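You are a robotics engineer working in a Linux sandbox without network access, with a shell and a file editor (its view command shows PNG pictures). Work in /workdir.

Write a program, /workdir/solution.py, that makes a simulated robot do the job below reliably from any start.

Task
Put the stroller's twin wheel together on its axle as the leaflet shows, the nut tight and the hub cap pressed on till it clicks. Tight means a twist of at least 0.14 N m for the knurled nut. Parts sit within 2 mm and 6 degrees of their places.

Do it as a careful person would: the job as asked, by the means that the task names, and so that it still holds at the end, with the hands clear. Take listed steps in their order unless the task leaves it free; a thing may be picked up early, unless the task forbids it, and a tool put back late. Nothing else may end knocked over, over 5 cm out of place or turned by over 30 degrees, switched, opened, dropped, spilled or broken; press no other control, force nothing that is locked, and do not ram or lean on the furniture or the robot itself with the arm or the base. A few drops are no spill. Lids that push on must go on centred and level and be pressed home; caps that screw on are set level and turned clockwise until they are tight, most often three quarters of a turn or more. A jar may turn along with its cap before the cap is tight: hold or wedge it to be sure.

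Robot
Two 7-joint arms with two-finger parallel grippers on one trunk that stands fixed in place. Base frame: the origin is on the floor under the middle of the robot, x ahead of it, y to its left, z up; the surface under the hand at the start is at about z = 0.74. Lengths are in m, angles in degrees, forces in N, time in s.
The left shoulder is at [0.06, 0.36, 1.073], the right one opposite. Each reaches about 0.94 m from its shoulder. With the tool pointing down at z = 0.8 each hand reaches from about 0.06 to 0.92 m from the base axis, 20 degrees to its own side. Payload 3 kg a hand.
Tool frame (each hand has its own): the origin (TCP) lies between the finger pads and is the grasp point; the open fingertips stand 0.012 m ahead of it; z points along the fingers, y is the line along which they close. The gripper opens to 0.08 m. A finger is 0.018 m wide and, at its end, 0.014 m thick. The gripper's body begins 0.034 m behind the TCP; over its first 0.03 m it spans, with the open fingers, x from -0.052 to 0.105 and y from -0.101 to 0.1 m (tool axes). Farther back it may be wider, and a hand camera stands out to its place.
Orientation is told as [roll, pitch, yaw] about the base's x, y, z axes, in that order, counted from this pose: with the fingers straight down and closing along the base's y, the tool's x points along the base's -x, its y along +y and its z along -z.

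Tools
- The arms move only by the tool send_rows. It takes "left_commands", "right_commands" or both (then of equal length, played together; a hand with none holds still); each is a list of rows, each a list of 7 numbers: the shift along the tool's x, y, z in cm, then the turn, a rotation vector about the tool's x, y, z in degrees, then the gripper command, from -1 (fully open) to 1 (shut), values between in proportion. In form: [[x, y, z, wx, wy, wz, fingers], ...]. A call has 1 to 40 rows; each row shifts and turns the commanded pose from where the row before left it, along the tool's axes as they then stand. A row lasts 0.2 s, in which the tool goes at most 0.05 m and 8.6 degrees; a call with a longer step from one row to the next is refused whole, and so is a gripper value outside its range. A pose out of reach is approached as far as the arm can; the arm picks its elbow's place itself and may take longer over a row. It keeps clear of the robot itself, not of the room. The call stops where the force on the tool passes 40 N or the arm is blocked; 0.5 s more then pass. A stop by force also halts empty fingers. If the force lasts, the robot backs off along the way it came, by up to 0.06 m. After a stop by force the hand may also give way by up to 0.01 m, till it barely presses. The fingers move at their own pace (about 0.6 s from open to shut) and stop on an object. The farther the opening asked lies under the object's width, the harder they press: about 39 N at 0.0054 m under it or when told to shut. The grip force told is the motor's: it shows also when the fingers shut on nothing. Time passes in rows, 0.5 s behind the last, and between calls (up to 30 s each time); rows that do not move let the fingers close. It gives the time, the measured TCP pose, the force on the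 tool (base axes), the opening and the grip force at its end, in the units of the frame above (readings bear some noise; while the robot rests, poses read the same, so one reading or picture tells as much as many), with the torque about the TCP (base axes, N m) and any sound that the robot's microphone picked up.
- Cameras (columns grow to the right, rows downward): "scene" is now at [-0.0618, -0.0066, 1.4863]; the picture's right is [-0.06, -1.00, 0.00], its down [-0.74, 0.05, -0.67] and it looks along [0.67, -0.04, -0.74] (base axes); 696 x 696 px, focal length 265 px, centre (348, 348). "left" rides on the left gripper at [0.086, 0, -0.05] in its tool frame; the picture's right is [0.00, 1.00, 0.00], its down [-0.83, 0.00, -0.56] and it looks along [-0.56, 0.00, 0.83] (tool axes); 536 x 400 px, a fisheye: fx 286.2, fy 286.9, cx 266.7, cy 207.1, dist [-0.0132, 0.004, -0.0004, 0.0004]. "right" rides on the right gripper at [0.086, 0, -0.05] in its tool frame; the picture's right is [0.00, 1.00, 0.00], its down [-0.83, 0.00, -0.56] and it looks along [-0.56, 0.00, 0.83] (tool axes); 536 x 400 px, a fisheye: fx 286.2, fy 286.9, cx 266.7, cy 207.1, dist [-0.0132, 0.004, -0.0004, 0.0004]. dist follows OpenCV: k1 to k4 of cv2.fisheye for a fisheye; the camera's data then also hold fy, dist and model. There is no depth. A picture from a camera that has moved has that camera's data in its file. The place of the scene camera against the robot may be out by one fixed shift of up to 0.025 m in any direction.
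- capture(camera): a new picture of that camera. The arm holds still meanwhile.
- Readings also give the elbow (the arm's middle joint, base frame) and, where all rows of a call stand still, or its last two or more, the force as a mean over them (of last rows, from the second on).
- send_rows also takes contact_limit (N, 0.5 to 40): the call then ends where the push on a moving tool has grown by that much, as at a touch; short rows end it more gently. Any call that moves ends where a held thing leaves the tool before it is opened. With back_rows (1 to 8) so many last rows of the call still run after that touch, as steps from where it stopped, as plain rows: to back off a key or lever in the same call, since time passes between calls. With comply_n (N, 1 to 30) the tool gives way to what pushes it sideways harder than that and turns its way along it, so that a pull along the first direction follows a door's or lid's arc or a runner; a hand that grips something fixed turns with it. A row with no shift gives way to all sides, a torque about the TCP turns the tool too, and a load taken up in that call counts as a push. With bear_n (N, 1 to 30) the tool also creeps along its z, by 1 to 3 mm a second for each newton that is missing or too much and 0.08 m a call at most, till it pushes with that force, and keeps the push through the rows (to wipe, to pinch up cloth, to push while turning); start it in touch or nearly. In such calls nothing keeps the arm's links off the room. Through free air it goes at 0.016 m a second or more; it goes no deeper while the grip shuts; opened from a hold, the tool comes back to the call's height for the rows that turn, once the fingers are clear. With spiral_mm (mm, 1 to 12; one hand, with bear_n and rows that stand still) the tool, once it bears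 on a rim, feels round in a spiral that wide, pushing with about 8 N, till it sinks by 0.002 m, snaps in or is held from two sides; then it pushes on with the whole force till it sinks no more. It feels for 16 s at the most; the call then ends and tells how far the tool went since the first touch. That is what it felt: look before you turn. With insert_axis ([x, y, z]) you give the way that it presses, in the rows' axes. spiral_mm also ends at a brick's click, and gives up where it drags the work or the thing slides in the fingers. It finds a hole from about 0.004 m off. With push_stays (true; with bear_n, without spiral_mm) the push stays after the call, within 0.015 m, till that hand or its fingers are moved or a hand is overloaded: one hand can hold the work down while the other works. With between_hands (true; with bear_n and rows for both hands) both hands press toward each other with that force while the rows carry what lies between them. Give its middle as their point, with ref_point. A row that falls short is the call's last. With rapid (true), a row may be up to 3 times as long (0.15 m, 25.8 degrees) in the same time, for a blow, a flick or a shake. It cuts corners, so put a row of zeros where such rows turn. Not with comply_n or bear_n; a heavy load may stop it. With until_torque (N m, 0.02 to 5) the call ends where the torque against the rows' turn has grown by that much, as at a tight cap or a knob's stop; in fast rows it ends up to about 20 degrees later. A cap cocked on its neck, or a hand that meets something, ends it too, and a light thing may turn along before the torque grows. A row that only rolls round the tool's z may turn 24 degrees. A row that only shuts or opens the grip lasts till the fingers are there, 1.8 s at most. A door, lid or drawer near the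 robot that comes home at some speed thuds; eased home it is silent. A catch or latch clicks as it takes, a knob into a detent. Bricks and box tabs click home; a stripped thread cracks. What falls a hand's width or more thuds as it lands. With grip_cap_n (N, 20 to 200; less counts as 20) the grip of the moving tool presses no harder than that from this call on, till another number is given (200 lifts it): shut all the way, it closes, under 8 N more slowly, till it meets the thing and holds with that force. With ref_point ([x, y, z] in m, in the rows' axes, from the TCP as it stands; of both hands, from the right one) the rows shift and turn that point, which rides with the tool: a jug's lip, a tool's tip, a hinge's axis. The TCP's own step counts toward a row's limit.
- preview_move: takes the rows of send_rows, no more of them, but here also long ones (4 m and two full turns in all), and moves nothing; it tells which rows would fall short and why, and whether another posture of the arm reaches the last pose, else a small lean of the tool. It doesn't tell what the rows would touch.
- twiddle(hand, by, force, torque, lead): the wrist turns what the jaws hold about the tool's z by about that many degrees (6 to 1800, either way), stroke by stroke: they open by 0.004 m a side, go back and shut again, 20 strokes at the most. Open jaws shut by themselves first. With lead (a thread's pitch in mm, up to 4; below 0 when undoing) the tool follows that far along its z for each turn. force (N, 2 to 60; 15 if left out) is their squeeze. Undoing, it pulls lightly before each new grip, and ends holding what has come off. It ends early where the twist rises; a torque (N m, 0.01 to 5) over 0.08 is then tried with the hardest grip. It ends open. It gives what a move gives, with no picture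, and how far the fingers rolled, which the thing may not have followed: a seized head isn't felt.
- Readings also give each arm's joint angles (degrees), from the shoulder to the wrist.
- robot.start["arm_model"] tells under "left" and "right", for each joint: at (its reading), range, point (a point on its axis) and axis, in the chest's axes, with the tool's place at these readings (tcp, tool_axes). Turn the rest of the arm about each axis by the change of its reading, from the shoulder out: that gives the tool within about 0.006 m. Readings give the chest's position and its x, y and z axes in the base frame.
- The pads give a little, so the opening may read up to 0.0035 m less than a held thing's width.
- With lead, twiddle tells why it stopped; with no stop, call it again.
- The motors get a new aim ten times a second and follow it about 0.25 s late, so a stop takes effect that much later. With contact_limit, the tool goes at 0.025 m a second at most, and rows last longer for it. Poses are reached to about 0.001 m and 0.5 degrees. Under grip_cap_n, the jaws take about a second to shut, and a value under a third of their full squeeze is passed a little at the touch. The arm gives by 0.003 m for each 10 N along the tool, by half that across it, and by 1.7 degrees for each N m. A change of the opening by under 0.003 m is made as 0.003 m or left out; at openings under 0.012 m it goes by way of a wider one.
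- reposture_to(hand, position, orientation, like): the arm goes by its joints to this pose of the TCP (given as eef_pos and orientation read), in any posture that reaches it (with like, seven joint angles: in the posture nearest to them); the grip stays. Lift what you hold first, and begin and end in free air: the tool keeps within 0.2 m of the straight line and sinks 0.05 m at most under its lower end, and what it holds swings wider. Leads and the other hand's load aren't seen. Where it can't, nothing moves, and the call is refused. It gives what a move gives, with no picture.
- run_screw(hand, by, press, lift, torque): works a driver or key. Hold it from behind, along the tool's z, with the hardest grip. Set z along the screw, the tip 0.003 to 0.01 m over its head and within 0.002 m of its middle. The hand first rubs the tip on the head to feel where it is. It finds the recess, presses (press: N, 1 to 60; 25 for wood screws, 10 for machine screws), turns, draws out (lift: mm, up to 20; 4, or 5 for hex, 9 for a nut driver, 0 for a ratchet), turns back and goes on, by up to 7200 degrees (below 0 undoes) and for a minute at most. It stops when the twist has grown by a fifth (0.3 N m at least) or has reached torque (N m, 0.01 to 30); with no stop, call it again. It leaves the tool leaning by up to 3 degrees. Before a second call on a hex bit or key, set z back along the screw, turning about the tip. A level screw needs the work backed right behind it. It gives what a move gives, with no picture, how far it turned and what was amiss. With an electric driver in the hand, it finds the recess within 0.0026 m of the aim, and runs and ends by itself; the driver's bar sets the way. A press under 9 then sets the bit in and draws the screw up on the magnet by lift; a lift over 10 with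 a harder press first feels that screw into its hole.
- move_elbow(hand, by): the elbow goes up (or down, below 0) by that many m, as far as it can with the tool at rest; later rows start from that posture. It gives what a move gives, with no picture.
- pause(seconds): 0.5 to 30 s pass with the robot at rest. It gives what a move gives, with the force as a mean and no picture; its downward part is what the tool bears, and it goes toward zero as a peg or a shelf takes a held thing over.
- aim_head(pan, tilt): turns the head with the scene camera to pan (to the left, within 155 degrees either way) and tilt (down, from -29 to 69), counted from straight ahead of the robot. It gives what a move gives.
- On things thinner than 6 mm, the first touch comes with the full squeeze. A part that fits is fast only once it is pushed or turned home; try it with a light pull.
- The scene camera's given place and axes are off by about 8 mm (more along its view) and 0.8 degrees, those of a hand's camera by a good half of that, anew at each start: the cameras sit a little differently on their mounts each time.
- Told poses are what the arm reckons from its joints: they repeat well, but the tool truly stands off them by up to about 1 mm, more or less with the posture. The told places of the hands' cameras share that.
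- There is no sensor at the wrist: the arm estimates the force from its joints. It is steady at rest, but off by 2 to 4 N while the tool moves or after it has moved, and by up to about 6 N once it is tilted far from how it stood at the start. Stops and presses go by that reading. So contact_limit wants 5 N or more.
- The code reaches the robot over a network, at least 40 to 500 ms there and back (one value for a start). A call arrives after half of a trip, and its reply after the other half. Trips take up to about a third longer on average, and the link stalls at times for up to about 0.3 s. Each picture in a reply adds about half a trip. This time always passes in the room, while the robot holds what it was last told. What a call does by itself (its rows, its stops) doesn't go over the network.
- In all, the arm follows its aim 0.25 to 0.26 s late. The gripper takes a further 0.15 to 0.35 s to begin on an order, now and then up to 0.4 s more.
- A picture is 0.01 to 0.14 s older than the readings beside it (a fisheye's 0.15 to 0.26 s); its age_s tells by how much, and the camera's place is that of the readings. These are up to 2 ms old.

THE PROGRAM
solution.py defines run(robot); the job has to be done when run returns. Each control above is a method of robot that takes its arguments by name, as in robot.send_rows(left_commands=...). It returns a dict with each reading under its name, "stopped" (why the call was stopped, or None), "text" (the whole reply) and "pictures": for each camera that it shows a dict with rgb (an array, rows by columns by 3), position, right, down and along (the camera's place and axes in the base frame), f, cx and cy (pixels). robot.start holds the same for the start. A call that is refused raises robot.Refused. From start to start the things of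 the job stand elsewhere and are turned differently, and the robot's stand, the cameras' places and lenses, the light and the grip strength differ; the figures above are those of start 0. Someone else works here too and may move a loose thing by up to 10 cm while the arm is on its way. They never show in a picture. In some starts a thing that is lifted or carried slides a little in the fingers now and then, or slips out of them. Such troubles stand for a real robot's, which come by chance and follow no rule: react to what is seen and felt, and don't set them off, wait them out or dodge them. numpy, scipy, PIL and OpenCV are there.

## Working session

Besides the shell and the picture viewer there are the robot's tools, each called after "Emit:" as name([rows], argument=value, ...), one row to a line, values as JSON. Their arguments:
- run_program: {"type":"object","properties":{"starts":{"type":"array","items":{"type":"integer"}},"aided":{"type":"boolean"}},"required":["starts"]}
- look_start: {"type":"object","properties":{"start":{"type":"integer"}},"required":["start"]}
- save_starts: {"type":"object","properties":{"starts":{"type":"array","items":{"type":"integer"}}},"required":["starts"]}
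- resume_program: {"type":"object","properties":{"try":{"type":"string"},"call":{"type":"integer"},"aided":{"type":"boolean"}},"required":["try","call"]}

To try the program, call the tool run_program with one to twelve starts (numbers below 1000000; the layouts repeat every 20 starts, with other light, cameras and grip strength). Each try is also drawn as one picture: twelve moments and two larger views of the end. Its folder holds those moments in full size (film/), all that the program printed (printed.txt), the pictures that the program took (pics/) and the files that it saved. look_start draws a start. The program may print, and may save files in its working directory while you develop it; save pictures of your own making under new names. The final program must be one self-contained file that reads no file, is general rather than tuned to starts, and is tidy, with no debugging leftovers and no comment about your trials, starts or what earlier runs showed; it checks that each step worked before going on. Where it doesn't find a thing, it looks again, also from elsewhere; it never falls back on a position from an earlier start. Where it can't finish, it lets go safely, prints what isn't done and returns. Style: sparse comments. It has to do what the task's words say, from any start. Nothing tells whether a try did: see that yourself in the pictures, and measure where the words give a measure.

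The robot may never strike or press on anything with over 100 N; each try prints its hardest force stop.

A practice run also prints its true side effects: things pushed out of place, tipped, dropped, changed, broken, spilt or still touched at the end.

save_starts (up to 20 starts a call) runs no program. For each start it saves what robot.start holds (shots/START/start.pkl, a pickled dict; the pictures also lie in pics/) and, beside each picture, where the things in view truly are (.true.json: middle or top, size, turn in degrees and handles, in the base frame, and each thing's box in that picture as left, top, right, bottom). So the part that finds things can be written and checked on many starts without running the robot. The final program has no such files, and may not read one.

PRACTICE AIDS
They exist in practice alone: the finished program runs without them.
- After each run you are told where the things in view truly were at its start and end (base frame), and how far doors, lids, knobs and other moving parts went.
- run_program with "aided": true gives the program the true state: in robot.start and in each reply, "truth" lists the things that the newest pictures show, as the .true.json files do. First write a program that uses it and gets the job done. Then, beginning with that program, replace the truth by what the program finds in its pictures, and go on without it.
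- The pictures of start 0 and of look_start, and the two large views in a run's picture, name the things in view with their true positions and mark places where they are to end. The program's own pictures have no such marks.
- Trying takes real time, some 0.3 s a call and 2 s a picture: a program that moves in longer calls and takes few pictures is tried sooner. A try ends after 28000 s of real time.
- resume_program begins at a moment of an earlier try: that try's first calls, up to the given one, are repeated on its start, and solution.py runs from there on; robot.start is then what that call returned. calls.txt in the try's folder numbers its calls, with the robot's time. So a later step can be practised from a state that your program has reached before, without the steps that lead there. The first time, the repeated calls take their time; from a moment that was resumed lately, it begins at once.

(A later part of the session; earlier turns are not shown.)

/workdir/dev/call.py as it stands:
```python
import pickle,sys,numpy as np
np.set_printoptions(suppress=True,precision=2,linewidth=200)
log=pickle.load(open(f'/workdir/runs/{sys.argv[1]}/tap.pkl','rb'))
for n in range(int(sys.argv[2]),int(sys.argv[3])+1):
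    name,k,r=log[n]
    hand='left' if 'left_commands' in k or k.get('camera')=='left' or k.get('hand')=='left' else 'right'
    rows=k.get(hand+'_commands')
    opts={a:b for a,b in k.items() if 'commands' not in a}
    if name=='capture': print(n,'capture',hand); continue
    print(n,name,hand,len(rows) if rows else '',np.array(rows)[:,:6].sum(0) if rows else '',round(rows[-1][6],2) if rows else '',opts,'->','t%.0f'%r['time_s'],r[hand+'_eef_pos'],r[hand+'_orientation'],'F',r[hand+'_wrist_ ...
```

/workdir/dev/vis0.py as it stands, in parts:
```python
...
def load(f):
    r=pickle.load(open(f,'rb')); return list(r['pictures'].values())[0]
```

Emit:
run_program(starts=[1,2,3,4,5,6,7,8,10,11,14,15], aided=true)

```text
start 1: the program ran to its end; ended at 1180 s after 733 calls; force stops 0; side effects: none; picture: runs/015_start1/film.png
truly, at the start (base frame, m): axle wheel middle [0.606, -0.086, 0.807], turned -99.0 degrees; brake ring middle [0.693, 0.039, 0.754], turned 87.0 degrees; nylon washer middle [0.623, 0.16, 0.759], turned -90.0 degrees; ball bearing middle [0.693, 0.195, 0.761], turned -90.0 degrees; spacer sleeve middle [0.802, 0.23, 0.761], turned -105.0 degrees; ball bearing middle [0.693, 0.255, 0.761], turned -90.0 degrees; nylon washer middle [0.623, 0.215, 0.759], turned -90.0 degrees; loose wheel middle [0.781, -0.239, 0.763], turned 85.0 degrees; nylon washer middle [0.623, 0.27, 0.759], turned -90.0 degrees; leg bracket middle [0.796, 0.036, 0.766], turned -68.0 degrees; knurled nut middle [0.612, 0.027, 0.756], turned 64.0 degrees; hub cap middle [0.548, -0.372, 0.762], turned 131.0 degrees; blue work board middle [0.708, -0.065, 0.749], turned -90.0 degrees; twin wheel leaflet middle [0.983, -0.093, 0.873], turned -93.0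 degrees
truly, at the end (base frame, m): axle wheel middle [0.607, -0.086, 0.807], turned -101.0 degrees; brake ring middle [0.607, -0.087, 0.78], turned 60.0 degrees; loose wheel middle [0.607, -0.086, 0.838], turned 132.0 degrees; leg bracket middle [0.607, -0.085, 0.805], turned -94.0 degrees; knurled nut middle [0.607, -0.086, 0.862], turned -174.0 degrees; hub cap middle [0.607, -0.086, 0.859], turned -132.0 degrees
The twin wheel is assembled.
cpu 23 s; flags:  376 #256 p48 SPIRAL -57.8 stopped in row 2 (left hand): it sank and bears again, or is held from two sides; t |  563 #376 p65 SPIRAL -42.1 stopped in row 2 (left hand): it sank and bears again, or is held from two sides; t |  681 #461 p79 !! stopped in row 6 (right hand): the held thing left the tool; the commanded pose is now the me |  683 #462 p79 SETBACK the loose wheel slipped out of the fingers

start 2: the program ran to its end; ended at 1270 s after 796 calls; force stops 1, the hardest at 40 N; side effects: none; picture: runs/015_start2/film.png
truly, at the start (base frame, m): axle wheel middle [0.718, -0.015, 0.807], turned -90.0 degrees; brake ring middle [0.551, 0.048, 0.744], turned 43.0 degrees; nylon washer middle [0.673, 0.21, 0.759], turned -90.0 degrees; ball bearing middle [0.743, 0.245, 0.761], turned -90.0 degrees; spacer sleeve middle [0.796, 0.276, 0.761], turned 178.0 degrees; ball bearing middle [0.743, 0.305, 0.761], turned -90.0 degrees; nylon washer middle [0.673, 0.265, 0.759], turned -90.0 degrees; loose wheel middle [0.846, -0.212, 0.763], turned -175.0 degrees; nylon washer middle [0.673, 0.32, 0.759], turned -90.0 degrees; leg bracket middle [0.848, 0.108, 0.766], turned 85.0 degrees; knurled nut middle [0.571, -0.108, 0.746], turned -165.0 degrees; hub cap middle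 [0.629, -0.355, 0.765], turned -158.0 degrees; blue work board middle [0.758, -0.015, 0.749], turned -90.0 degrees
truly, at the end (base frame, m): axle wheel middle [0.719, -0.011, 0.807], turned -95.0 degrees; brake ring middle [0.719, -0.011, 0.78], turned 23.0 degrees; loose wheel middle [0.719, -0.01, 0.838], turned -107.0 degrees; nylon washer middle [0.719, -0.01, 0.853], turned 161.0 degrees; leg bracket middle [0.719, -0.009, 0.805], turned -74.0 degrees; knurled nut middle [0.719, -0.011, 0.862], turned 4.0 degrees; hub cap middle [0.719, -0.01, 0.859], turned -115.0 degrees
The twin wheel is assembled.
cpu 25 s; flags:  363 #246 p45 SPIRAL -55.4 stopped in row 2 (left hand): it sank and bears again, or is held from two sides; t |  414 #280 p50 !! stopped in row 12 (left hand): the arm was blocked (forearm on something outside); the comman |  414 #280 p50 SETBACK the left hand was stopped on its way: stopped in row 12 (left hand): the arm was blocked |  415 #281 p50 !!  ['the left forearm leant on something, up to 12 N'] |  416 #282 p50 !!  ['the left forearm leant on something, up to 8 N'] |  418 #283 p50 !!  ['the left forearm leant on something, up to 14 N'] |  709 #490 p91 SPIRAL -39.6 stopped in row 2 (left hand): it sank and bears again, or is held from two sides; t |  862 #594 p109 SPIRAL -7.4 stoppe

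start 3: the program ran to its end; ended at 406 s after 252 calls; force stops 0; side effects: none; picture: runs/015_start3/film.png
truly, at the start (base frame, m): axle wheel middle [0.668, 0.035, 0.807], turned -90.0 degrees; brake ring middle [0.585, 0.17, 0.754], turned -171.0 degrees; nylon washer middle [0.623, 0.26, 0.759], turned -90.0 degrees; ball bearing middle [0.693, 0.295, 0.761], turned -90.0 degrees; spacer sleeve middle [0.874, 0.257, 0.746], turned -91.0 degrees; ball bearing middle [0.693, 0.355, 0.761], turned -90.0 degrees; nylon washer middle [0.623, 0.315, 0.759], turned -90.0 degrees; loose wheel middle [0.767, -0.177, 0.763], turned -122.0 degrees; nylon washer middle [0.623, 0.37, 0.759], turned -90.0 degrees; leg bracket middle [0.821, 0.135, 0.766], turned 108.0 degrees; knurled nut middle [0.552, -0.036, 0.753], turned 58.0 degrees; hub cap middle [0.706, -0.323, 0.765], turned 47.0 degrees; blue work board middle [0.708, 0.035, 0.749], turned -90.0 degrees
truly, at the end (base frame, m): axle wheel middle [0.666, 0.035, 0.807], turned -87.0 degrees; brake ring middle [0.666, 0.036, 0.78], turned 159.0 degrees; nylon washer middle [0.666, 0.036, 0.785], turned -96.0 degrees; ball bearing middle [0.666, 0.035, 0.79], turned -110.0 degrees; spacer sleeve middle [0.874, 0.257, 0.746], turned -91.0 degrees; ball bearing middle [0.693, 0.355, 0.761], turned -90.0 degrees; nylon washer middle [0.623, 0.315, 0.759], turned -90.0 degrees; loose wheel middle [0.767, -0.177, 0.763], turned -122.0 degrees; nylon washer middle [0.623, 0.37, 0.759], turned -90.0 degrees; leg bracket middle [0.821, 0.135, 0.766], turned 108.0 degrees; knurled nut middle [0.505, -0.065, 0.746], turned 53.0 degrees; hub cap middle [0.706, -0.323, 0.765], turned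 47.0 degrees
Not finished: the spacer sleeve could not be put on.
cpu 12 s; flags:  364 #220 p41 SPIRAL -45.2 stopped in row 2 (left hand): it sank and bears again, or is held from two sides; t |  387 #236 p45 SETBACK there is no room to grip the spacer sleeve |  393 #242 p47 SETBACK there is no room to grip the spacer sleeve |  400 #249 p49 SETBACK there is no room to grip the spacer sleeve

start 4: the program ran to its end; ended at 873 s after 679 calls; force stops 0; side effects: none; picture: runs/015_start4/film.png
truly, at the start (base frame, m): axle wheel middle [0.618, -0.065, 0.807], turned -90.0 degrees; brake ring middle [0.621, 0.081, 0.754], turned -56.0 degrees; nylon washer middle [0.573, 0.16, 0.759], turned -90.0 degrees; ball bearing middle [0.643, 0.195, 0.761], turned -90.0 degrees; spacer sleeve middle [0.756, 0.191, 0.761], turned 159.0 degrees; ball bearing middle [0.643, 0.255, 0.761], turned -90.0 degrees; nylon washer middle [0.573, 0.215, 0.759], turned -90.0 degrees; loose wheel middle [0.693, -0.265, 0.763], turned -70.0 degrees; nylon washer middle [0.573, 0.27, 0.759], turned -90.0 degrees; leg bracket middle [0.779, 0.041, 0.766], turned -103.0 degrees; knurled nut middle [0.515, -0.097, 0.756], turned -42.0 degrees; hub cap middle [0.531, -0.42, 0.765], turned -70.0 degrees; blue work board middle [0.658, -0.065, 0.749], turned -90.0 degrees; twin wheel leaflet middle [0.947, -0.069, 0.873], turned -92.0 degrees
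truly, at the end (base frame, m): axle wheel middle [0.617, -0.061, 0.807], turned -84.0 degrees; brake ring middle [0.617, -0.061, 0.78], turned -72.0 degrees; ball bearing middle [0.617, -0.061, 0.819], turned -128.0 degrees; nylon washer middle [0.654, -0.146, 0.751], turned -40.0 degrees; loose wheel middle [0.693, -0.265, 0.763], turned -70.0 degrees; nylon washer middle [0.573, 0.27, 0.759], turned -90.0 degrees; leg bracket middle [0.617, -0.059, 0.805], turned -98.0 degrees; knurled nut middle [0.514, -0.094, 0.756], turned -55.0 degrees; hub cap middle [0.531, -0.42, 0.765], turned -70.0 degrees
Not finished: the washer could not be put on.
cpu 28 s; flags:  105 #82 p20 !! stopped in row 1 (right hand): the held thing left the tool; the commanded pose is now the mea |  107 #83 p20 SETBACK the knurled nut slipped out of the fingers |  231 #171 p34 SPIRAL -41.9 stopped in row 2 (left hand): it sank and bears again, or is held from two sides; t |  350 #253 p48 SPIRAL -18.2 stopped in row 2 (left hand): it sank and bears again, or is held from two sides; t |  396 #288 p53 !! stopped in row 10 (left hand): the held thing left the tool; the commanded pose is now the me |  396 #288 p53 SETBACK the left hand was stopped on its way: stopped in row 10 (left hand): the held thing left |  548 #401 p75 SPIRAL -41.5 stopped in row 2 (left hand): it sank and

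start 5: the program ran to its end; ended at 434 s after 306 calls; force stops 3, the hardest at 40 N; side effects: none; picture: runs/015_start5/film.png
truly, at the start (base frame, m): axle wheel middle [0.604, -0.003, 0.807], turned 89.0 degrees; brake ring middle [0.434, 0.047, 0.744], turned -163.0 degrees; nylon washer middle [0.573, 0.21, 0.759], turned -90.0 degrees; ball bearing middle [0.643, 0.245, 0.761], turned -90.0 degrees; spacer sleeve middle [0.598, 0.166, 0.761], turned -71.0 degrees; ball bearing middle [0.643, 0.305, 0.761], turned -90.0 degrees; nylon washer middle [0.573, 0.265, 0.759], turned -90.0 degrees; loose wheel middle [0.667, -0.205, 0.763], turned 30.0 degrees; nylon washer middle [0.573, 0.32, 0.759], turned -90.0 degrees; leg bracket middle [0.766, 0.194, 0.766], turned 86.0 degrees; knurled nut middle [0.514, -0.13, 0.756], turned 51.0 degrees; hub cap middle [0.489, -0.317, 0.76], turned -166.0 degrees; blue work board middle [0.658, -0.015, 0.749], turned -90.0 degrees
truly, at the end (base frame, m): axle wheel middle [0.604, -0.002, 0.807], turned 89.0 degrees; brake ring middle [0.604, -0.003, 0.78], turned -166.0 degrees; nylon washer middle [0.604, -0.002, 0.785], turned -123.0 degrees; ball bearing middle [0.604, -0.002, 0.79], turned -112.0 degrees; spacer sleeve middle [0.604, -0.003, 0.805], turned -103.0 degrees; ball bearing middle [0.643, 0.305, 0.761], turned -90.0 degrees; nylon washer middle [0.573, 0.265, 0.759], turned -90.0 degrees; loose wheel middle [0.667, -0.205, 0.763], turned 30.0 degrees; nylon washer middle [0.573, 0.32, 0.759], turned -90.0 degrees; leg bracket middle [0.609, 0.499, 0.756], turned 86.0 degrees; knurled nut middle [0.466, -0.135, 0.746], turned 47.0 degrees; hub cap middle [0.488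, -0.317, 0.76], turned -166.0 degrees
Not finished: the leg bracket could not be put on.
cpu 14 s; flags:  371 #261 p48 SPIRAL -21.4 stopped in row 2 (left hand): it sank and bears again, or is held from two sides; t |  427 #301 p53 !! stopped in row 10 (left hand): the force on the tool passed its limit at 40 N (the readings a |  427 #301 p53 SETBACK the left hand was stopped on its way: stopped in row 10 (left hand): the force on the to |  430 #303 p53 !! stopped in row 4 (left hand): the force on the tool passed its limit at 40 N (the readings ar |  430 #303 p53 SETBACK the left hand was stopped on its way: stopped in row 4 (left hand): the force on the too |  431 #305 p53 !! stopped in row 3 (left hand): the force on the tool passed its limit at 40 N (the readings ar |  431 #305 p53 SETBACK

start 6: the program ran to its end; ended at 1235 s after 738 calls; force stops 2, the hardest at 40 N; side effects: none; picture: runs/015_start6/film.png
truly, at the start (base frame, m): axle wheel middle [0.482, -0.117, 0.804], turned -137.0 degrees; brake ring middle [0.405, 0.034, 0.744], turned 23.0 degrees; nylon washer middle [0.573, 0.16, 0.759], turned -90.0 degrees; ball bearing middle [0.643, 0.195, 0.761], turned -90.0 degrees; spacer sleeve middle [0.633, 0.151, 0.761], turned 81.0 degrees; ball bearing middle [0.643, 0.255, 0.761], turned -90.0 degrees; nylon washer middle [0.573, 0.215, 0.759], turned -90.0 degrees; loose wheel middle [0.693, -0.265, 0.763], turned -70.0 degrees; nylon washer middle [0.573, 0.27, 0.759], turned -90.0 degrees; leg bracket middle [0.71, 0.063, 0.766], turned -14.0 degrees; knurled nut middle [0.509, 0.018, 0.756], turned 118.0 degrees; hub cap middle [0.574, -0.418, 0.765], turned 104.0 degrees; blue work board middle [0.658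, -0.065, 0.749], turned -90.0 degrees; twin wheel leaflet middle [0.936, -0.037, 0.873], turned -92.0 degrees
truly, at the end (base frame, m): axle wheel middle [0.42, -0.143, 0.797], turned -105.0 degrees; brake ring middle [0.42, -0.143, 0.77], turned 42.0 degrees; ball bearing middle [0.42, -0.143, 0.809], turned -87.0 degrees; loose wheel middle [0.35, -0.166, 0.787], turned -15.0 degrees; leg bracket middle [0.419, -0.141, 0.795], turned -56.0 degrees; knurled nut middle [0.382, -0.137, 0.753], turned 79.0 degrees; hub cap middle [0.574, -0.418, 0.765], turned 104.0 degrees
Not finished: the knurled nut could not be put on.
cpu 28 s; flags:  289 #177 p36 SPIRAL -43.0 stopped in row 2 (left hand): it sank and bears again, or is held from two sides; t |  586 #349 p64 SPIRAL -41.7 stopped in row 2 (left hand): it sank and bears again, or is held from two sides; t | 1015 #584 p98 SETBACK the knurled nut is not on the axle | 1123 #661 p122 SETBACK the knurled nut is not to be found | 1231 #737 p146 SETBACK the knurled nut is not to be found

start 7: the program ran to its end; ended at 429 s after 289 calls; force stops 0; side effects: none; picture: runs/015_start7/film.png
truly, at the start (base frame, m): axle wheel middle [0.6, -0.04, 0.807], turned -87.0 degrees; brake ring middle [0.689, 0.077, 0.754], turned -84.0 degrees; nylon washer middle [0.623, 0.16, 0.759], turned -90.0 degrees; ball bearing middle [0.693, 0.195, 0.761], turned -90.0 degrees; spacer sleeve middle [0.757, 0.193, 0.761], turned 20.0 degrees; ball bearing middle [0.693, 0.255, 0.761], turned -90.0 degrees; nylon washer middle [0.623, 0.215, 0.759], turned -90.0 degrees; loose wheel middle [0.791, -0.229, 0.763], turned 84.0 degrees; nylon washer middle [0.623, 0.27, 0.759], turned -90.0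 degrees; leg bracket middle [0.829, 0.07, 0.766], turned -107.0 degrees; knurled nut middle [0.489, -0.099, 0.746], turned 118.0 degrees; hub cap middle [0.683, -0.373, 0.765], turned 93.0 degrees; blue work board middle [0.708, -0.065, 0.749], turned -90.0 degrees
truly, at the end (base frame, m): axle wheel middle [0.6, -0.039, 0.807], turned -86.0 degrees; brake ring middle [0.6, -0.039, 0.78], turned -105.0 degrees; nylon washer middle [0.6, -0.04, 0.785], turned -118.0 degrees; ball bearing middle [0.599, -0.039, 0.79], turned -118.0 degrees; spacer sleeve middle [0.6, -0.04, 0.805], turned -29.0 degrees; ball bearing middle [0.693, 0.255, 0.761], turned -90.0 degrees; nylon washer middle [0.623, 0.215, 0.759], turned -90.0 degrees; loose wheel middle [0.791, -0.229, 0.763], turned 84.0 degrees; nylon washer middle [0.623, 0.27, 0.759], turned -90.0 degrees; leg bracket middle [0.829, 0.07, 0.766], turned -107.0 degrees; knurled nut middle [0.523, -0.14, 0.746], turned 120.0 degrees; hub cap middle [0.683, -0.373, 0.765], turned 93.0 degrees
Not finished: the leg bracket could not be put on.
cpu 14 s; flags:   98 #69 p20 SETBACK the knurled nut is not where it was |  391 #258 p48 SPIRAL -19.1 stopped in row 2 (left hand): it sank and bears again, or is held from two sides; t |  411 #275 p52 SETBACK there is no room to grip the leg bracket |  418 #281 p54 SETBACK there is no room to grip the leg bracket |  425 #288 p56 SETBACK there is no room to grip the leg bracket

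start 8: the program ran to its end; ended at 1226 s after 763 calls; force stops 0; side effects: none; picture: runs/015_start8/film.png
truly, at the start (base frame, m): axle wheel middle [0.576, 0.07, 0.804], turned 138.0 degrees; brake ring middle [0.546, -0.104, 0.744], turned 91.0 degrees; nylon washer middle [0.673, 0.21, 0.759], turned -90.0 degrees; ball bearing middle [0.743, 0.245, 0.761], turned -90.0 degrees; spacer sleeve middle [0.721, 0.191, 0.761], turned -102.0 degrees; ball bearing middle [0.743, 0.305, 0.761], turned -90.0 degrees; nylon washer middle [0.673, 0.265, 0.759], turned -90.0 degrees; loose wheel middle [0.807, -0.179, 0.763], turned 89.0 degrees; nylon washer middle [0.673, 0.32, 0.759], turned -90.0 degrees; leg bracket middle [0.854, 0.155, 0.766], turned 85.0 degrees; knurled nut middle [0.697, -0.113, 0.756], turned 59.0 degrees; hub cap middle [0.619, -0.378, 0.765], turned 66.0 degrees; blue work board middle [0.758, -0.015, 0.749], turned -90.0 degrees
truly, at the end (base frame, m): axle wheel middle [0.508, 0.074, 0.797], turned 114.0 degrees; brake ring middle [0.508, 0.074, 0.77], turned 82.0 degrees; loose wheel middle [0.508, 0.074, 0.828], turned 92.0 degrees; nylon washer middle [0.508, 0.074, 0.843], turned -178.0 degrees; leg bracket middle [0.508, 0.076, 0.795], turned -81.0 degrees; knurled nut middle [0.508, 0.074, 0.852], turned -176.0 degrees; hub cap middle [0.508, 0.074, 0.849], turned 157.0 degrees
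The twin wheel is assembled.
cpu 24 s; flags:  150 #112 p27 SETBACK the brake ring is not where it was |  406 #290 p57 SPIRAL -58.0 stopped in row 2 (left hand): it sank and bears again, or is held from two sides; t |  541 #361 p67 SPIRAL -5.4 None |  760 #505 p90 SPIRAL -38.6 None |  825 #551 p99 SPIRAL -8.8 stopped in row 2 (left hand): it sank and bears again, or is held from two sides; th | 1149 #710 p113 !! stopped in row 3 (right hand): the held thing left the tool; the commanded pose is now the m | 1149 #710 p113 SETBACK the right hand was stopped on its way: stopped in row 3 (right hand): the held thing le

start 10: the program ran to its end; ended at 157 s after 113 calls; force stops 0; side effects: none; picture: runs/015_start10/film.png
truly, at the start (base frame, m): axle wheel middle [0.533, -0.069, 0.804], turned -85.0 degrees; brake ring middle [0.654, 0.076, 0.754], turned -54.0 degrees; nylon washer middle [0.623, 0.16, 0.759], turned -90.0 degrees; ball bearing middle [0.693, 0.195, 0.761], turned -90.0 degrees; spacer sleeve middle [0.753, 0.18, 0.761], turned -69.0 degrees; ball bearing middle [0.693, 0.255, 0.761], turned -90.0 degrees; nylon washer middle [0.623, 0.215, 0.759], turned -90.0 degrees; loose wheel middle [0.755, -0.157, 0.763], turned -152.0 degrees; nylon washer middle [0.623, 0.27, 0.759], turned -90.0 degrees; leg bracket middle [0.838, 0.1, 0.766], turned -93.0 degrees; knurled nut middle [0.618, -0.21, 0.756], turned -90.0 degrees; hub cap middle [0.651, -0.435, 0.765], turned -170.0 degrees; blue work board middle [0.708, -0.065, 0.749], turned -90.0 degrees
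truly, at the end (base frame, m): axle wheel middle [0.455, -0.052, 0.797], turned -82.0 degrees; brake ring middle [0.654, 0.076, 0.754], turned -54.0 degrees; nylon washer middle [0.623, 0.16, 0.759], turned -90.0 degrees; ball bearing middle [0.693, 0.195, 0.761], turned -90.0 degrees; spacer sleeve middle [0.753, 0.18, 0.761], turned -69.0 degrees; ball bearing middle [0.693, 0.255, 0.761], turned -90.0 degrees; nylon washer middle [0.623, 0.215, 0.759], turned -90.0 degrees; loose wheel middle [0.755, -0.157, 0.763], turned -152.0 degrees; nylon washer middle [0.623, 0.27, 0.759], turned -90.0 degrees; leg bracket middle [0.838, 0.1, 0.766], turned -93.0 degrees; knurled nut middle [0.618, -0.21, 0.756], turned -90.0 degrees; hub cap middle [0.651, -0.435, 0.765], turned -170.0 degrees; blue work board middle [0.708, -0.065, 0.749], turned -90.0 degrees
Not finished: the wheel with the axle was not found.
cpu 8 s; flags:  101 #73 p21 !! stopped in row 14 (left hand): the arm was blocked (forearm on something outside); the command |  104 #74 p21 !!  ['the left forearm leant on something, up to 19 N'] |  105 #75 p21 !!  ['the left forearm leant on something, up to 14 N'] |  106 #77 p22 !! stopped in row 2 (left hand): the arm was blocked (forearm on something outside); the commande |  108 #78 p22 !!  ['the left forearm leant on something, up to 16 N'] |  109 #79 p22 !!  ['the left forearm leant on something, up to 16 N'] |  111 #81 p23 !! stopped in row 2 (left hand): the arm was blocked (forearm on something outside); the commande |  114 #82 p23 !!  ['the left forearm leant on something, up to 24 N'] |  115 #

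start 11: the program ran to its end; ended at 1159 s after 722 calls; force stops 0; side effects: none; picture: runs/015_start11/film.png
truly, at the start (base frame, m): axle wheel middle [0.668, -0.065, 0.807], turned -90.0 degrees; brake ring middle [0.574, 0.067, 0.754], turned 75.0 degrees; nylon washer middle [0.623, 0.16, 0.759], turned -90.0 degrees; ball bearing middle [0.693, 0.195, 0.761], turned -90.0 degrees; spacer sleeve middle [0.835, 0.196, 0.761], turned -113.0 degrees; ball bearing middle [0.693, 0.255, 0.761], turned -90.0 degrees; nylon washer middle [0.623, 0.215, 0.759], turned -90.0 degrees; loose wheel middle [0.77, -0.257, 0.763], turned -116.0 degrees; nylon washer middle [0.623, 0.27, 0.759], turned -90.0 degrees; leg bracket middle [0.81, 0.02, 0.766], turned 80.0 degrees; knurled nut middle [0.513, -0.081, 0.746], turned 68.0 degrees; hub cap middle [0.592, -0.379, 0.765], turned 150.0 degrees; blue work board middle [0.708, -0.065, 0.749], turned -90.0 degrees
truly, at the end (base frame, m): axle wheel middle [0.67, -0.063, 0.807], turned -91.0 degrees; brake ring middle [0.67, -0.063, 0.78], turned 65.0 degrees; loose wheel middle [0.67, -0.063, 0.838], turned -97.0 degrees; nylon washer middle [0.67, -0.063, 0.853], turned -142.0 degrees; leg bracket middle [0.671, -0.062, 0.805], turned -171.0 degrees; knurled nut middle [0.67, -0.063, 0.862], turned -114.0 degrees; hub cap middle [0.67, -0.063, 0.859], turned -169.0 degrees
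The twin wheel is assembled.
cpu 23 s; flags:  262 #177 p34 SPIRAL -43.2 stopped in row 2 (left hand): it sank and bears again, or is held from two sides; t |  398 #270 p48 SPIRAL -54.8 stopped in row 2 (left hand): it sank and bears again, or is held from two sides; t |  787 #530 p90 SPIRAL -9.5 stopped in row 2 (left hand): it sank and bears again, or is held from two sides; th

start 14: the program ran to its end; ended at 1166 s after 722 calls; force stops 1, the hardest at 40 N; side effects: none; picture: runs/015_start14/film.png
truly, at the start (base frame, m): axle wheel middle [0.668, -0.069, 0.807], turned -89.0 degrees; brake ring middle [0.543, 0.052, 0.751], turned -71.0 degrees; nylon washer middle [0.62, 0.156, 0.759], turned -89.0 degrees; ball bearing middle [0.689, 0.192, 0.761], turned -89.0 degrees; spacer sleeve middle [0.775, 0.277, 0.761], turned 136.0 degrees; ball bearing middle [0.689, 0.252, 0.761], turned -89.0 degrees; nylon washer middle [0.619, 0.211, 0.759], turned -89.0 degrees; loose wheel middle [0.804, -0.271, 0.763], turned 91.0 degrees; nylon washer middle [0.618, 0.266, 0.759], turned -89.0 degrees; leg bracket middle [0.81, 0.033, 0.766], turned -76.0 degrees; knurled nut middle [0.551, -0.094, 0.752], turned -87.0 degrees; hub cap middle [0.677, -0.448, 0.765], turned -109.0 degrees; blue work board middle [0.708, -0.068, 0.749], turned -89.0 degrees
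truly, at the end (base frame, m): axle wheel middle [0.669, -0.067, 0.807], turned -89.0 degrees; brake ring middle [0.669, -0.067, 0.78], turned -167.0 degrees; loose wheel middle [0.67, -0.067, 0.838], turned 132.0 degrees; nylon washer middle [0.67, -0.067, 0.853], turned -123.0 degrees; leg bracket middle [0.67, -0.066, 0.805], turned -88.0 degrees; knurled nut middle [0.669, -0.067, 0.862], turned 99.0 degrees; hub cap middle [0.67, -0.067, 0.859], turned -58.0 degrees
truly, parts that move: shoe proofer bottle trigger turns from 0 (shut) to 20 (open) degrees: -0 at the start, -0 to -0 on the way, -0 at the end
The twin wheel is assembled.
cpu 22 s; flags:  205 #133 p27 SPIRAL -48.9 stopped in row 2 (left hand): it sank and bears again, or is held from two sides; t |  274 #179 p34 SPIRAL -43.0 stopped in row 2 (left hand): it sank and bears again, or is held from two sides; t |  338 #223 p41 SPIRAL -45.1 stopped in row 2 (left hand): it sank and bears again, or is held from two sides; t |  402 #263 p48 SPIRAL -56.8 stopped in row 2 (left hand): it sank and bears again, or is held from two sides; t | 1077 #661 p99 !! stopped in row 1 (right hand): the force on the tool passed its limit at 40 N (the readings a

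start 15: the program ran to its end; ended at 1439 s after 1122 calls; force stops 0; side effects: none; picture: runs/015_start15/film.png
truly, at the start (base frame, m): axle wheel middle [0.59, -0.138, 0.805], turned -167.0 degrees; brake ring middle [0.671, 0.095, 0.754], turned 2.0 degrees; nylon washer middle [0.673, 0.21, 0.759], turned -90.0 degrees; ball bearing middle [0.743, 0.245, 0.761], turned -90.0 degrees; spacer sleeve middle [0.884, 0.288, 0.761], turned -147.0 degrees; ball bearing middle [0.743, 0.305, 0.761], turned -90.0 degrees; nylon washer middle [0.673, 0.265, 0.759], turned -90.0 degrees; loose wheel middle [0.793, -0.215, 0.763], turned -70.0 degrees; nylon washer middle [0.673, 0.32, 0.759], turned -90.0 degrees; leg bracket middle [0.788, -0.022, 0.766], turned 7.0 degrees; knurled nut middle [0.617, 0.018, 0.756], turned 108.0 degrees; hub cap middle [0.698, -0.371, 0.765], turned 90.0 degrees; blue work board middle [0.758, -0.015, 0.749], turned -90.0 degrees
truly, at the end (base frame, m): axle wheel middle [0.513, -0.136, 0.797], turned -163.0 degrees; brake ring middle [0.513, -0.137, 0.77], turned -17.0 degrees; loose wheel middle [0.513, -0.137, 0.825], turned -43.0 degrees; nylon washer middle [0.466, -0.054, 0.741], turned 38.0 degrees; leg bracket middle [0.513, -0.135, 0.795], turned -81.0 degrees; knurled nut middle [0.617, 0.018, 0.756], turned 108.0 degrees; hub cap middle [0.698, -0.371, 0.765], turned 90.0 degrees
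Not finished: the washer could not be put on.
cpu 50 s; flags:  263 #196 p38 SETBACK the washer is not on the axle |  460 #325 p57 SPIRAL -55.8 stopped in row 2 (left hand): it sank and bears again, or is held from two sides; t |  557 #383 p66 SPIRAL -4.3 None |  654 #438 p75 SPIRAL -41.0 None |  800 #544 p91 SPIRAL -42.0 stopped in row 2 (right hand): it sank and bears again, or is held from two sides;  | 1014 #741 p153 SETBACK the washer is not to be found | 1226 #930 p213 SETBACK the washer is not to be found | 1435 #1119 p273 SETBACK the washer is not to be found
```

```bash
cd /workdir; for s in 1 2 3 4 5 6 7 8 11 14 15; do echo "-- $s"; grep -B1 "enter True" runs/015_start$s/log.txt | grep -v "^--" | sed -e 's/ *[0-9]* #\([0-9]*\) p[0-9]* in hand/#\1/' -e 's/.* enter True/ =>/' | tr -s ' ' | paste - - | sed -e 's/0\.[0-9]*,-\?0\.[0-9]*,0\.[0-9]* //' -e 's/q0.00 //' | cut -c1-150; done
```

```text
-- 1
#251 [-0.42 -0.08 0.1 -0.26 -3.36 -0.01] share 0.70 [sleev t3 err -0.2,-1.1,-0.3 T0]	 => -0.4 [-0.4, 0.3, 1.2]
#366 [-0.21 -0.12 -0.05 -0.4 -0.35 -0. ] share 0.80 [beari t0 err 0.4,-0.9,-0.5 T0]	 => -1.8 [-0.1, -1.5, 1.6]
-- 2
#238 [ 0.05 0.39 -0.35 -0.08 -3.93 -0. ] share 0.72 [sleev t4 err 0.4,-2.2,0.3 T0]	 => -1.2 [1.3, -1.4, 0.1]
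#480 [ 3.24 -0.18 1.95 -0.16 -1.04 0.01] share 0.67 [washe t1 err 0.1,2.5,1.9 T1]	 => 1.0 [1.3, -0.2, -0.3]
#584 [ 0.22 0.15 -0.01 -0.16 0.6 -0. ] share 0.45 [washe t1 err 0.9,1.4,0.1 T9]	 => -1.1 [0.5, 1.9, 0.9]
-- 3
#214 [-0.01 -0.5 -0.06 0.02 -0.57 0. ] share 0.81 [beari t1 err -1.4,-0.5,-0.3 T0]	 => -2.2 [-1.2, -1.1, 0.7]
-- 4
#162 [ 0.19 0.07 -0.08 0.12 -1.36 0. ] share 0.57 [washe t1 err 0.3,-0.0,0.4 T1]	 => -1.4 [-1.0, -3.1, 1.0]
#249 [ 0.5 0.32 0.07 0.08 -4.24 0. ] share 0.69 [sleev t4 err 1.4,-0.9,-0.8 T0]	 => -1.8 [-1.3, -1.9, 1.0]
#391 [-0.01 0.44 -0.02 -0.06 -0.48 -0. ] share 0.84 [beari t0 err 0.7,-0.5,-0.8 T1]	 => -1.8 [-0.9, -0.7, 0.1]
#456 [ 4.79 -0.15 -6.87 0.25 -4.55 0.01] share 0.31 [washe t4 err 0.0,4.7,2.8 T17]	 => 2.0 [2.5, 0.9, 1.1]
-- 5
#251 [-0.54 0.31 0.23 -0.07 -3.81 -0. ] share 0.62 [sleev t4 err 0.3,-1.1,-0.1 T0]	 => -0.2 [-0.1, -0.2, 0.0]
-- 6
#167 [-0.59 0.53 -0.34 0.56 -0.41 0.03] share 0.46 [washe t1 err -0.0,-1.0,-1.0 T2]	 => -3.0 [-0.7, 3.2, -0.7]
#339 [-0.68 0.54 0.23 0.34 1.52 -0. ] share 0.83 [beari t1 err 0.7,0.4,-0.0 T1]	 => -1.9 [-1.4, 4.1, 0.3]
-- 7
#248 [ 0.02 0.52 -0.01 -0.12 -3.02 -0. ] share 0.71 [sleev t3 err 0.5,-1.2,-0.2 T0]	 => -0.7 [0.1, -1.8, 0.4]
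-- 8
#287 [-0.46 0.63 0.7 -0.38 -1.82 -0. ] share 0.67 [sleev t2 err -0.2,-0.0,-1.4 T1]	 => -2.3 [0.9, -0.2, 0.5]
#501 [ 0. -0.06 -0.14 -0.03 -0.31 0. ] share 0.96 [wheel t0 err -0.0,0.1,0.2 T0]	 => -2.3 [0.9, 1.9, -0.9]
#547 [-0.12 0.5 -0.11 0.14 0.1 -0.01] share 0.55 [washe t0 err -0.4,-0.4,-0.6 T2]	 => -1.7 [0.2, -1.0, 0.8]
-- 11
#169 [-0.08 -0.07 0.13 -0.14 -0.59 -0. ] share 0.52 [washe t1 err -0.7,-1.5,-0.7 T1]	 => -1.9 [-1.7, -1.2, -0.3]
#260 [-0.92 -0.39 -1.12 0.07 -2.45 -0. ] share 0.55 [sleev t3 err 0.0,-2.4,-0.5 T0]	 => -0.5 [-0.7, 0.9, 0.9]
#525 [ 0.06 -0.58 -0.31 -0.08 -2.1 -0. ] share 0.69 [washe t2 err -0.6,-0.7,0.6 T2]	 => -1.2 [-0.1, 0.0, 2.1]
-- 14
#123 [-0.46 0.36 -0.43 0.97 -0.15 0.03] share 0.57 [ring t1 err -0.1,-1.2,-0.2 T2]	 => -1.7 [0.4, 0.3, 0.8]
#169 [-0.37 0.11 -0.57 -0.09 -1.59 -0. ] share 0.47 [washe t1 err 0.4,-0.9,-0.1 T3]	 => -3.8 [1.2, -0.9, -0.2]
#213 [-0.05 0.45 0.08 -0.02 -0.36 -0. ] share 0.78 [beari t0 err 0.9,-0.8,0.4 T0]	 => -1.7 [0.7, 0.1, 0.8]
#258 [-0.04 0.48 -0.65 -0.45 -3.67 -0.01] share 0.75 [sleev t4 err 0.3,-2.2,-0.7 T1]	 => -0.5 [0.8, 0.9, 1.2]
#373 [-0.34 0.37 -0.17 -0.5 -0.17 -0. ] share 0.96 [beari t0 err 0.1,-1.1,0.4 T1]	 => -5.8 [1.1, -2.5, 1.2]
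-- 15
#315 [-0.02 0.1 -0.73 -0.17 -0.86 0.05] share 0.57 [sleev t1 err 1.2,-1.0,-0.8 T0]	 => -0.4 [0.3, 0.4, 1.1]
#430 [-0.61 -0.01 0.17 -0.21 0.37 0. ] share 0.59 [beari t0 err 0.4,-0.3,-0.8 T2]	 => -2.4 [-0.4, 1.9, -0.2]
#534 [ 0.08 -0.59 0.55 0.37 -0.12 0. ] share 0.99 [wheel t0 err 0.8,-0.4,-0.3 T0]	 => -3.4 [0.7, 0.2, -1.0]
```

```bash
cd /workdir; cat > dev/lg.sh <<'E'
#!/bin/bash
# usage: lg.sh run from_call to_call [width]
awk -v a=$2 -v b=$3 '{n=substr($2,2)+0; if(n>=a && n<=b) print}' /workdir/runs/$1/log.txt | sed -e 's/the commanded pose is now.*//' -e 's/^ *[0-9]* //' -e 's/ q0.00//' | tr -s ' ' | cut -c1-${4:-170}
E
chmod +x dev/lg.sh; echo S1; dev/lg.sh 015_start1 440 500; python3 dev/call.py 015_start1 458 463; echo S2; dev/lg.sh 015_start2 270 330;  python3 dev/call.py 015_start2 277 284; python3 - <<'E'
import pickle
for s,n in ((2,280),(10,73),(10,77)):
    log=pickle.load(open(f'/workdir/runs/015_start{s}/tap.pkl','rb'))
    r=log[n][2]; print(s,n,r['left_eef_pos'],r['left_orientation'],r['left_elbow'],r['left_joint angles'])
E
```

```text
S1
#443 p76 axle right moved [-1.08 0.05 0.03] tilt 0.0 share 0.79
#449 p78 inspect [wheel 0.780,-0.238,0.7630 t0 q1.03 err -0.6,0.6,0.0 T0]
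#449 p78 grip right [50. 0. 0.] open 0.053 firm 1 cost 0.0 [wheel 0.780,-0.238,0.7630 t0 q1.03 err -0.6,0.6,0.0 T0]
#453 p79 pregrasp [-0.04 0.5 0.04] share 0.91
#460 p79 took 0.0354 [wheel 0.780,-0.238,0.7828 t1 err -1.3,1.0,19.8 T0]
#461 p79 !! stopped in row 6 (right hand): the held thing left the tool; 
#461 p79 HEARD thud
#462 p79 SETBACK the loose wheel slipped out of the fingers
#469 p81 inspect [wheel 0.779,-0.239,0.7630 t0 q0.97 err -0.5,0.4,0.0 T0]
#469 p81 grip right [50. 0. -0.] open 0.053 firm 1 cost 0.0 [wheel 0.779,-0.239,0.7630 t0 q0.97 err -0.5,0.4,0.0 T0]
#473 p82 pregrasp [-0.09 0.4 0.05] share 0.85
#479 p82 took 0.0353 [wheel 0.779,-0.238,0.7828 t0 err -1.2,0.8,19.8 T0]
#487 p84 axle right moved [-0.23 -0.11 0.1 ] tilt 0.0 share 0.43
#487 p84 in hand [ 0.21 0.64 -0.64 0.35 -0.35 -0. ] share 1.02 [wheel 0.605,-0.086,0.8915 t1 err -1.3,0.4,0.5 T1]
#493 p84 enter False -7.6 [0.0, -0.3, 0.7]
#494 p84 sink False -0.1 [0.0, -0.9, 3.4]
458 send_rows right 1 [0. 0. 0. 0. 0. 0.] -0.31 {} -> t676 [0.7803, -0.2373, 0.7819] [0.0, -0.1, 50.0] F [0.3, -0.8, 3.1] M [0.17, -0.09, 0.15] w 0.052  
459 send_rows right 2 [0. 0. 0. 0. 0. 0.] 1.0 {} -> t677 [0.7805, -0.2374, 0.7821] [0.1, 0.2, 49.9] F [0.2, 0.6, 2.4] M [-0.18, -0.11, 0.0] w 0.0354  
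460 send_rows right 5 [ 0.  0. -2. -0.  0. -0.] 1.0 {} -> t679 [0.7802, -0.2376, 0.8017] [0.4, 0.3, 50.0] F [1.1, 0.1, -2.0] M [0.09, 0.14, -0.17] w 0.0354  
461 send_rows right 6 [  0.     0.   -11.75  -0.     0.    -0.  ] 1.0 {} -> t681 [0.7798, -0.2385, 0.9183] [0.1, 0.0, 50.0] F [1.4, -0.7, 1.0] M [0.06, 0.19, 0.07] w 0.0 stopped in row 6 (right hand): the held thing left the tool; thud
462 send_rows right 10 [-12.77  23.44  -0.74   0.07  -0.04 -41.72] 1.0 {} -> t683 [0.6031, -0.03, 0.9252] [-0.2, 0.1, 91.4] F [1.1, 0.1, 0.9] M [-0.02, 0.17, -0.04] w 0.0  
463 send_rows right 2 [0. 0. 0. 0. 0. 0.] 0.65 {} -> t685 [0.6031, -0.0298, 0.9253] [-0.1, 0.0, 91.9] F [2.4, -1.0, 1.2] M [0.1, 0.13, -0.03] w 0.014  
S2
#278 p50 took 0.0375 [brack 0.848,0.109,0.7859 t0 err -0.0,1.2,19.9 T0]
#280 p50 !! stopped in row 12 (left hand): the arm was blocked (forearm on something outside); 
#280 p50 SETBACK the left hand was stopped on its way: stopped in row 12 (left hand): the arm was blocked (forearm on something outside); 
#281 p50 !! ['the left forearm leant on something, up to 12 N']
#281 p50 HEARD thud
#282 p50 !! ['the left forearm leant on something, up to 8 N']
#283 p50 !! ['the left forearm leant on something, up to 14 N']
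#288 p52 inspect [brack 0.651,0.005,0.7633 t31 q0.16 err -137.3,-377.1,-2.7 T0]
#294 p54 inspect [brack 0.650,0.003,0.7662 t31 q0.17 err -138.1,-379.2,0.2 T0]
#300 p56 inspect [brack 0.674,-0.004,0.7663 t36 q0.25 err -113.8,-385.8,0.3 T0]
277 send_rows left 2 [0. 0. 0. 0. 0. 0.] 1.0 {} -> t407 [0.8477, 0.1112, 0.7864] [-0.2, -22.1, -70.9] F [0.4, -0.1, 0.4] M [-0.03, 0.1, -0.04] w 0.0375  
278 send_rows left 5 [-0.75  0.   -1.85 -0.    0.   -0.  ] 1.0 {} -> t409 [0.8473, 0.1114, 0.8063] [-0.2, -22.0, -70.9] F [0.4, -0.3, -2.2] M [-0.24, 0.08, -0.03] w 0.0375  
279 send_rows left 6 [ -4.25   0.   -10.52  -0.     0.    -0.  ] 1.0 {} -> t411 [0.8476, 0.112, 0.9189] [-0.2, -22.0, -70.8] F [1.6, 0.2, -2.7] M [-0.2, 0.18, -0.02] w 0.0375  
280 send_rows left 14 [ 36.95   4.77 -14.96  -0.    -0.1   -0.  ] 1.0 {} -> t414 [0.7882, 0.3851, 0.9197] [0.1, -22.2, -71.3] F [1.1, 0.7, -1.5] M [-0.2, 0.13, 0.11] w 0.0375 stopped in row 12 (left hand): the arm was blocked (forearm  
281 send_rows left 2 [0. 0. 0. 0. 0. 0.] -0.29 {} -> t415 [0.7883, 0.3855, 0.9201] [0.1, -22.1, -71.3] F [1.3, -0.1, -0.4] M [-0.12, 0.14, 0.09] w 0.0515  thud
282 send_rows left 1 [-0.01  0.   -0.03  0.    0.    0.  ] -0.29 {} -> t416 [0.7883, 0.3855, 0.9201] [0.1, -22.1, -71.3] F [1.3, -0.1, -0.3] M [-0.12, 0.14, 0.08] w 0.0515  
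283 send_rows left 8 [-17.55 -12.72   4.27 -10.17  22.22 -52.32] -1.0 {} -> t418 [0.817, 0.1581, 0.9204] [-0.2, -0.1, -17.3] F [0.2, -0.1, 0.4] M [-0.02, 0.12, 0.17] w 0.0801  
284 send_rows left 2 [0. 0. 0. 0. 0. 0.] -1.0 {} -> t420 [0.8171, 0.1585, 0.92] [-0.2, -0.1, -17.4] F [0.2, -0.3, 0.2] M [-0.08, 0.14, 0.23] w 0.0801  
2 280 [0.7882, 0.3851, 0.9197] [0.1, -22.2, -71.3] [0.3081, 0.504, 1.2299] [-42.5, 50.8, 48.0, 86.7, -17.3, 50.8, -69.5]
10 73 [0.4556, 0.1692, 0.9521] [0.4, -0.1, -73.4] [0.1552, 0.4649, 1.3669] [-81.9, 25.9, 106.2, 145.7, -35.1, 47.4, -22.1]
10 77 [0.4552, 0.1695, 0.9521] [0.4, 0.1, -73.6] [0.1552, 0.4649, 1.3669] [-81.8, 25.9, 106.3, 145.7, -35.1, 47.6, -22.2]
```

```bash
cd /workdir; ls runs/015_start2/film runs/015_start10/film | tr '\n' ' '; cat dev/sheet.py | head -20; ls shots | tr '\n' ' '
```

```text
runs/015_start10/film: 00_0s.png 01_10s.png 02_23s.png 03_42s.png 04_56s.png 05_69s.png 06_79s.png 07_92s.png 08_106s.png 09_128s.png 10_142s.png 11_157s.png  runs/015_start2/film: 00_0s.png 01_36s.png 02_95s.png 03_134s.png 04_191s.png 05_301s.png 06_416s.png 07_632s.png 08_747s.png 09_878s.png 10_1095s.png 11_1270s.png import sys,cv2,pickle,numpy as np,os
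def load(f):
    if f.endswith('.pkl'):
        r=pickle.load(open(f,'rb'))
        p=list(r['pictures'].values())[0] if 'pictures' in r else r
        return p['rgb'][:,:,::-1].copy()
    return cv2.imread(f)
out,cols,sc=sys.argv[1],int(sys.argv[2]),float(sys.argv[3])
ims=[]
for f in sys.argv[4:]:
    a=cv2.resize(load(f),None,fx=sc,fy=sc,interpolation=cv2.INTER_CUBIC if sc>1 else cv2.INTER_AREA)
    cv2.putText(a,os.path.basename(f)[:-4],(5,18),0,0.55,(0,255,255),1)
    ims.append(a)
H=max(a.shape[0] for a in ims);W=max(a.shape[1] for a in ims)
ims=[cv2.copyMakeBorder(a,0,H-a.shape[0],0,W-a.shape[1],0) for a in ims]
while len(ims)%cols: ims.append(ims[0]*0)
cv2.imwrite(out,np.vstack([np.hstack(ims[i:i+cols]) for i in range(0,len(ims),cols)]))
0 1 10 11 12 13 14 15 16 17 18 19 2 3 4 5 6 7 8 9 
```

```bash
cd /workdir; python3 dev/sheet.py /tmp/a.png 2 0.9 runs/015_start2/film/06_416s.png runs/015_start10/film/08_106s.png; python3 dev/sheet.py /tmp/b.png 5 0.42 $(for i in $(seq 0 19); do ls shots/$i/pics/*scene.png; done)
```

```text
(no output)
```

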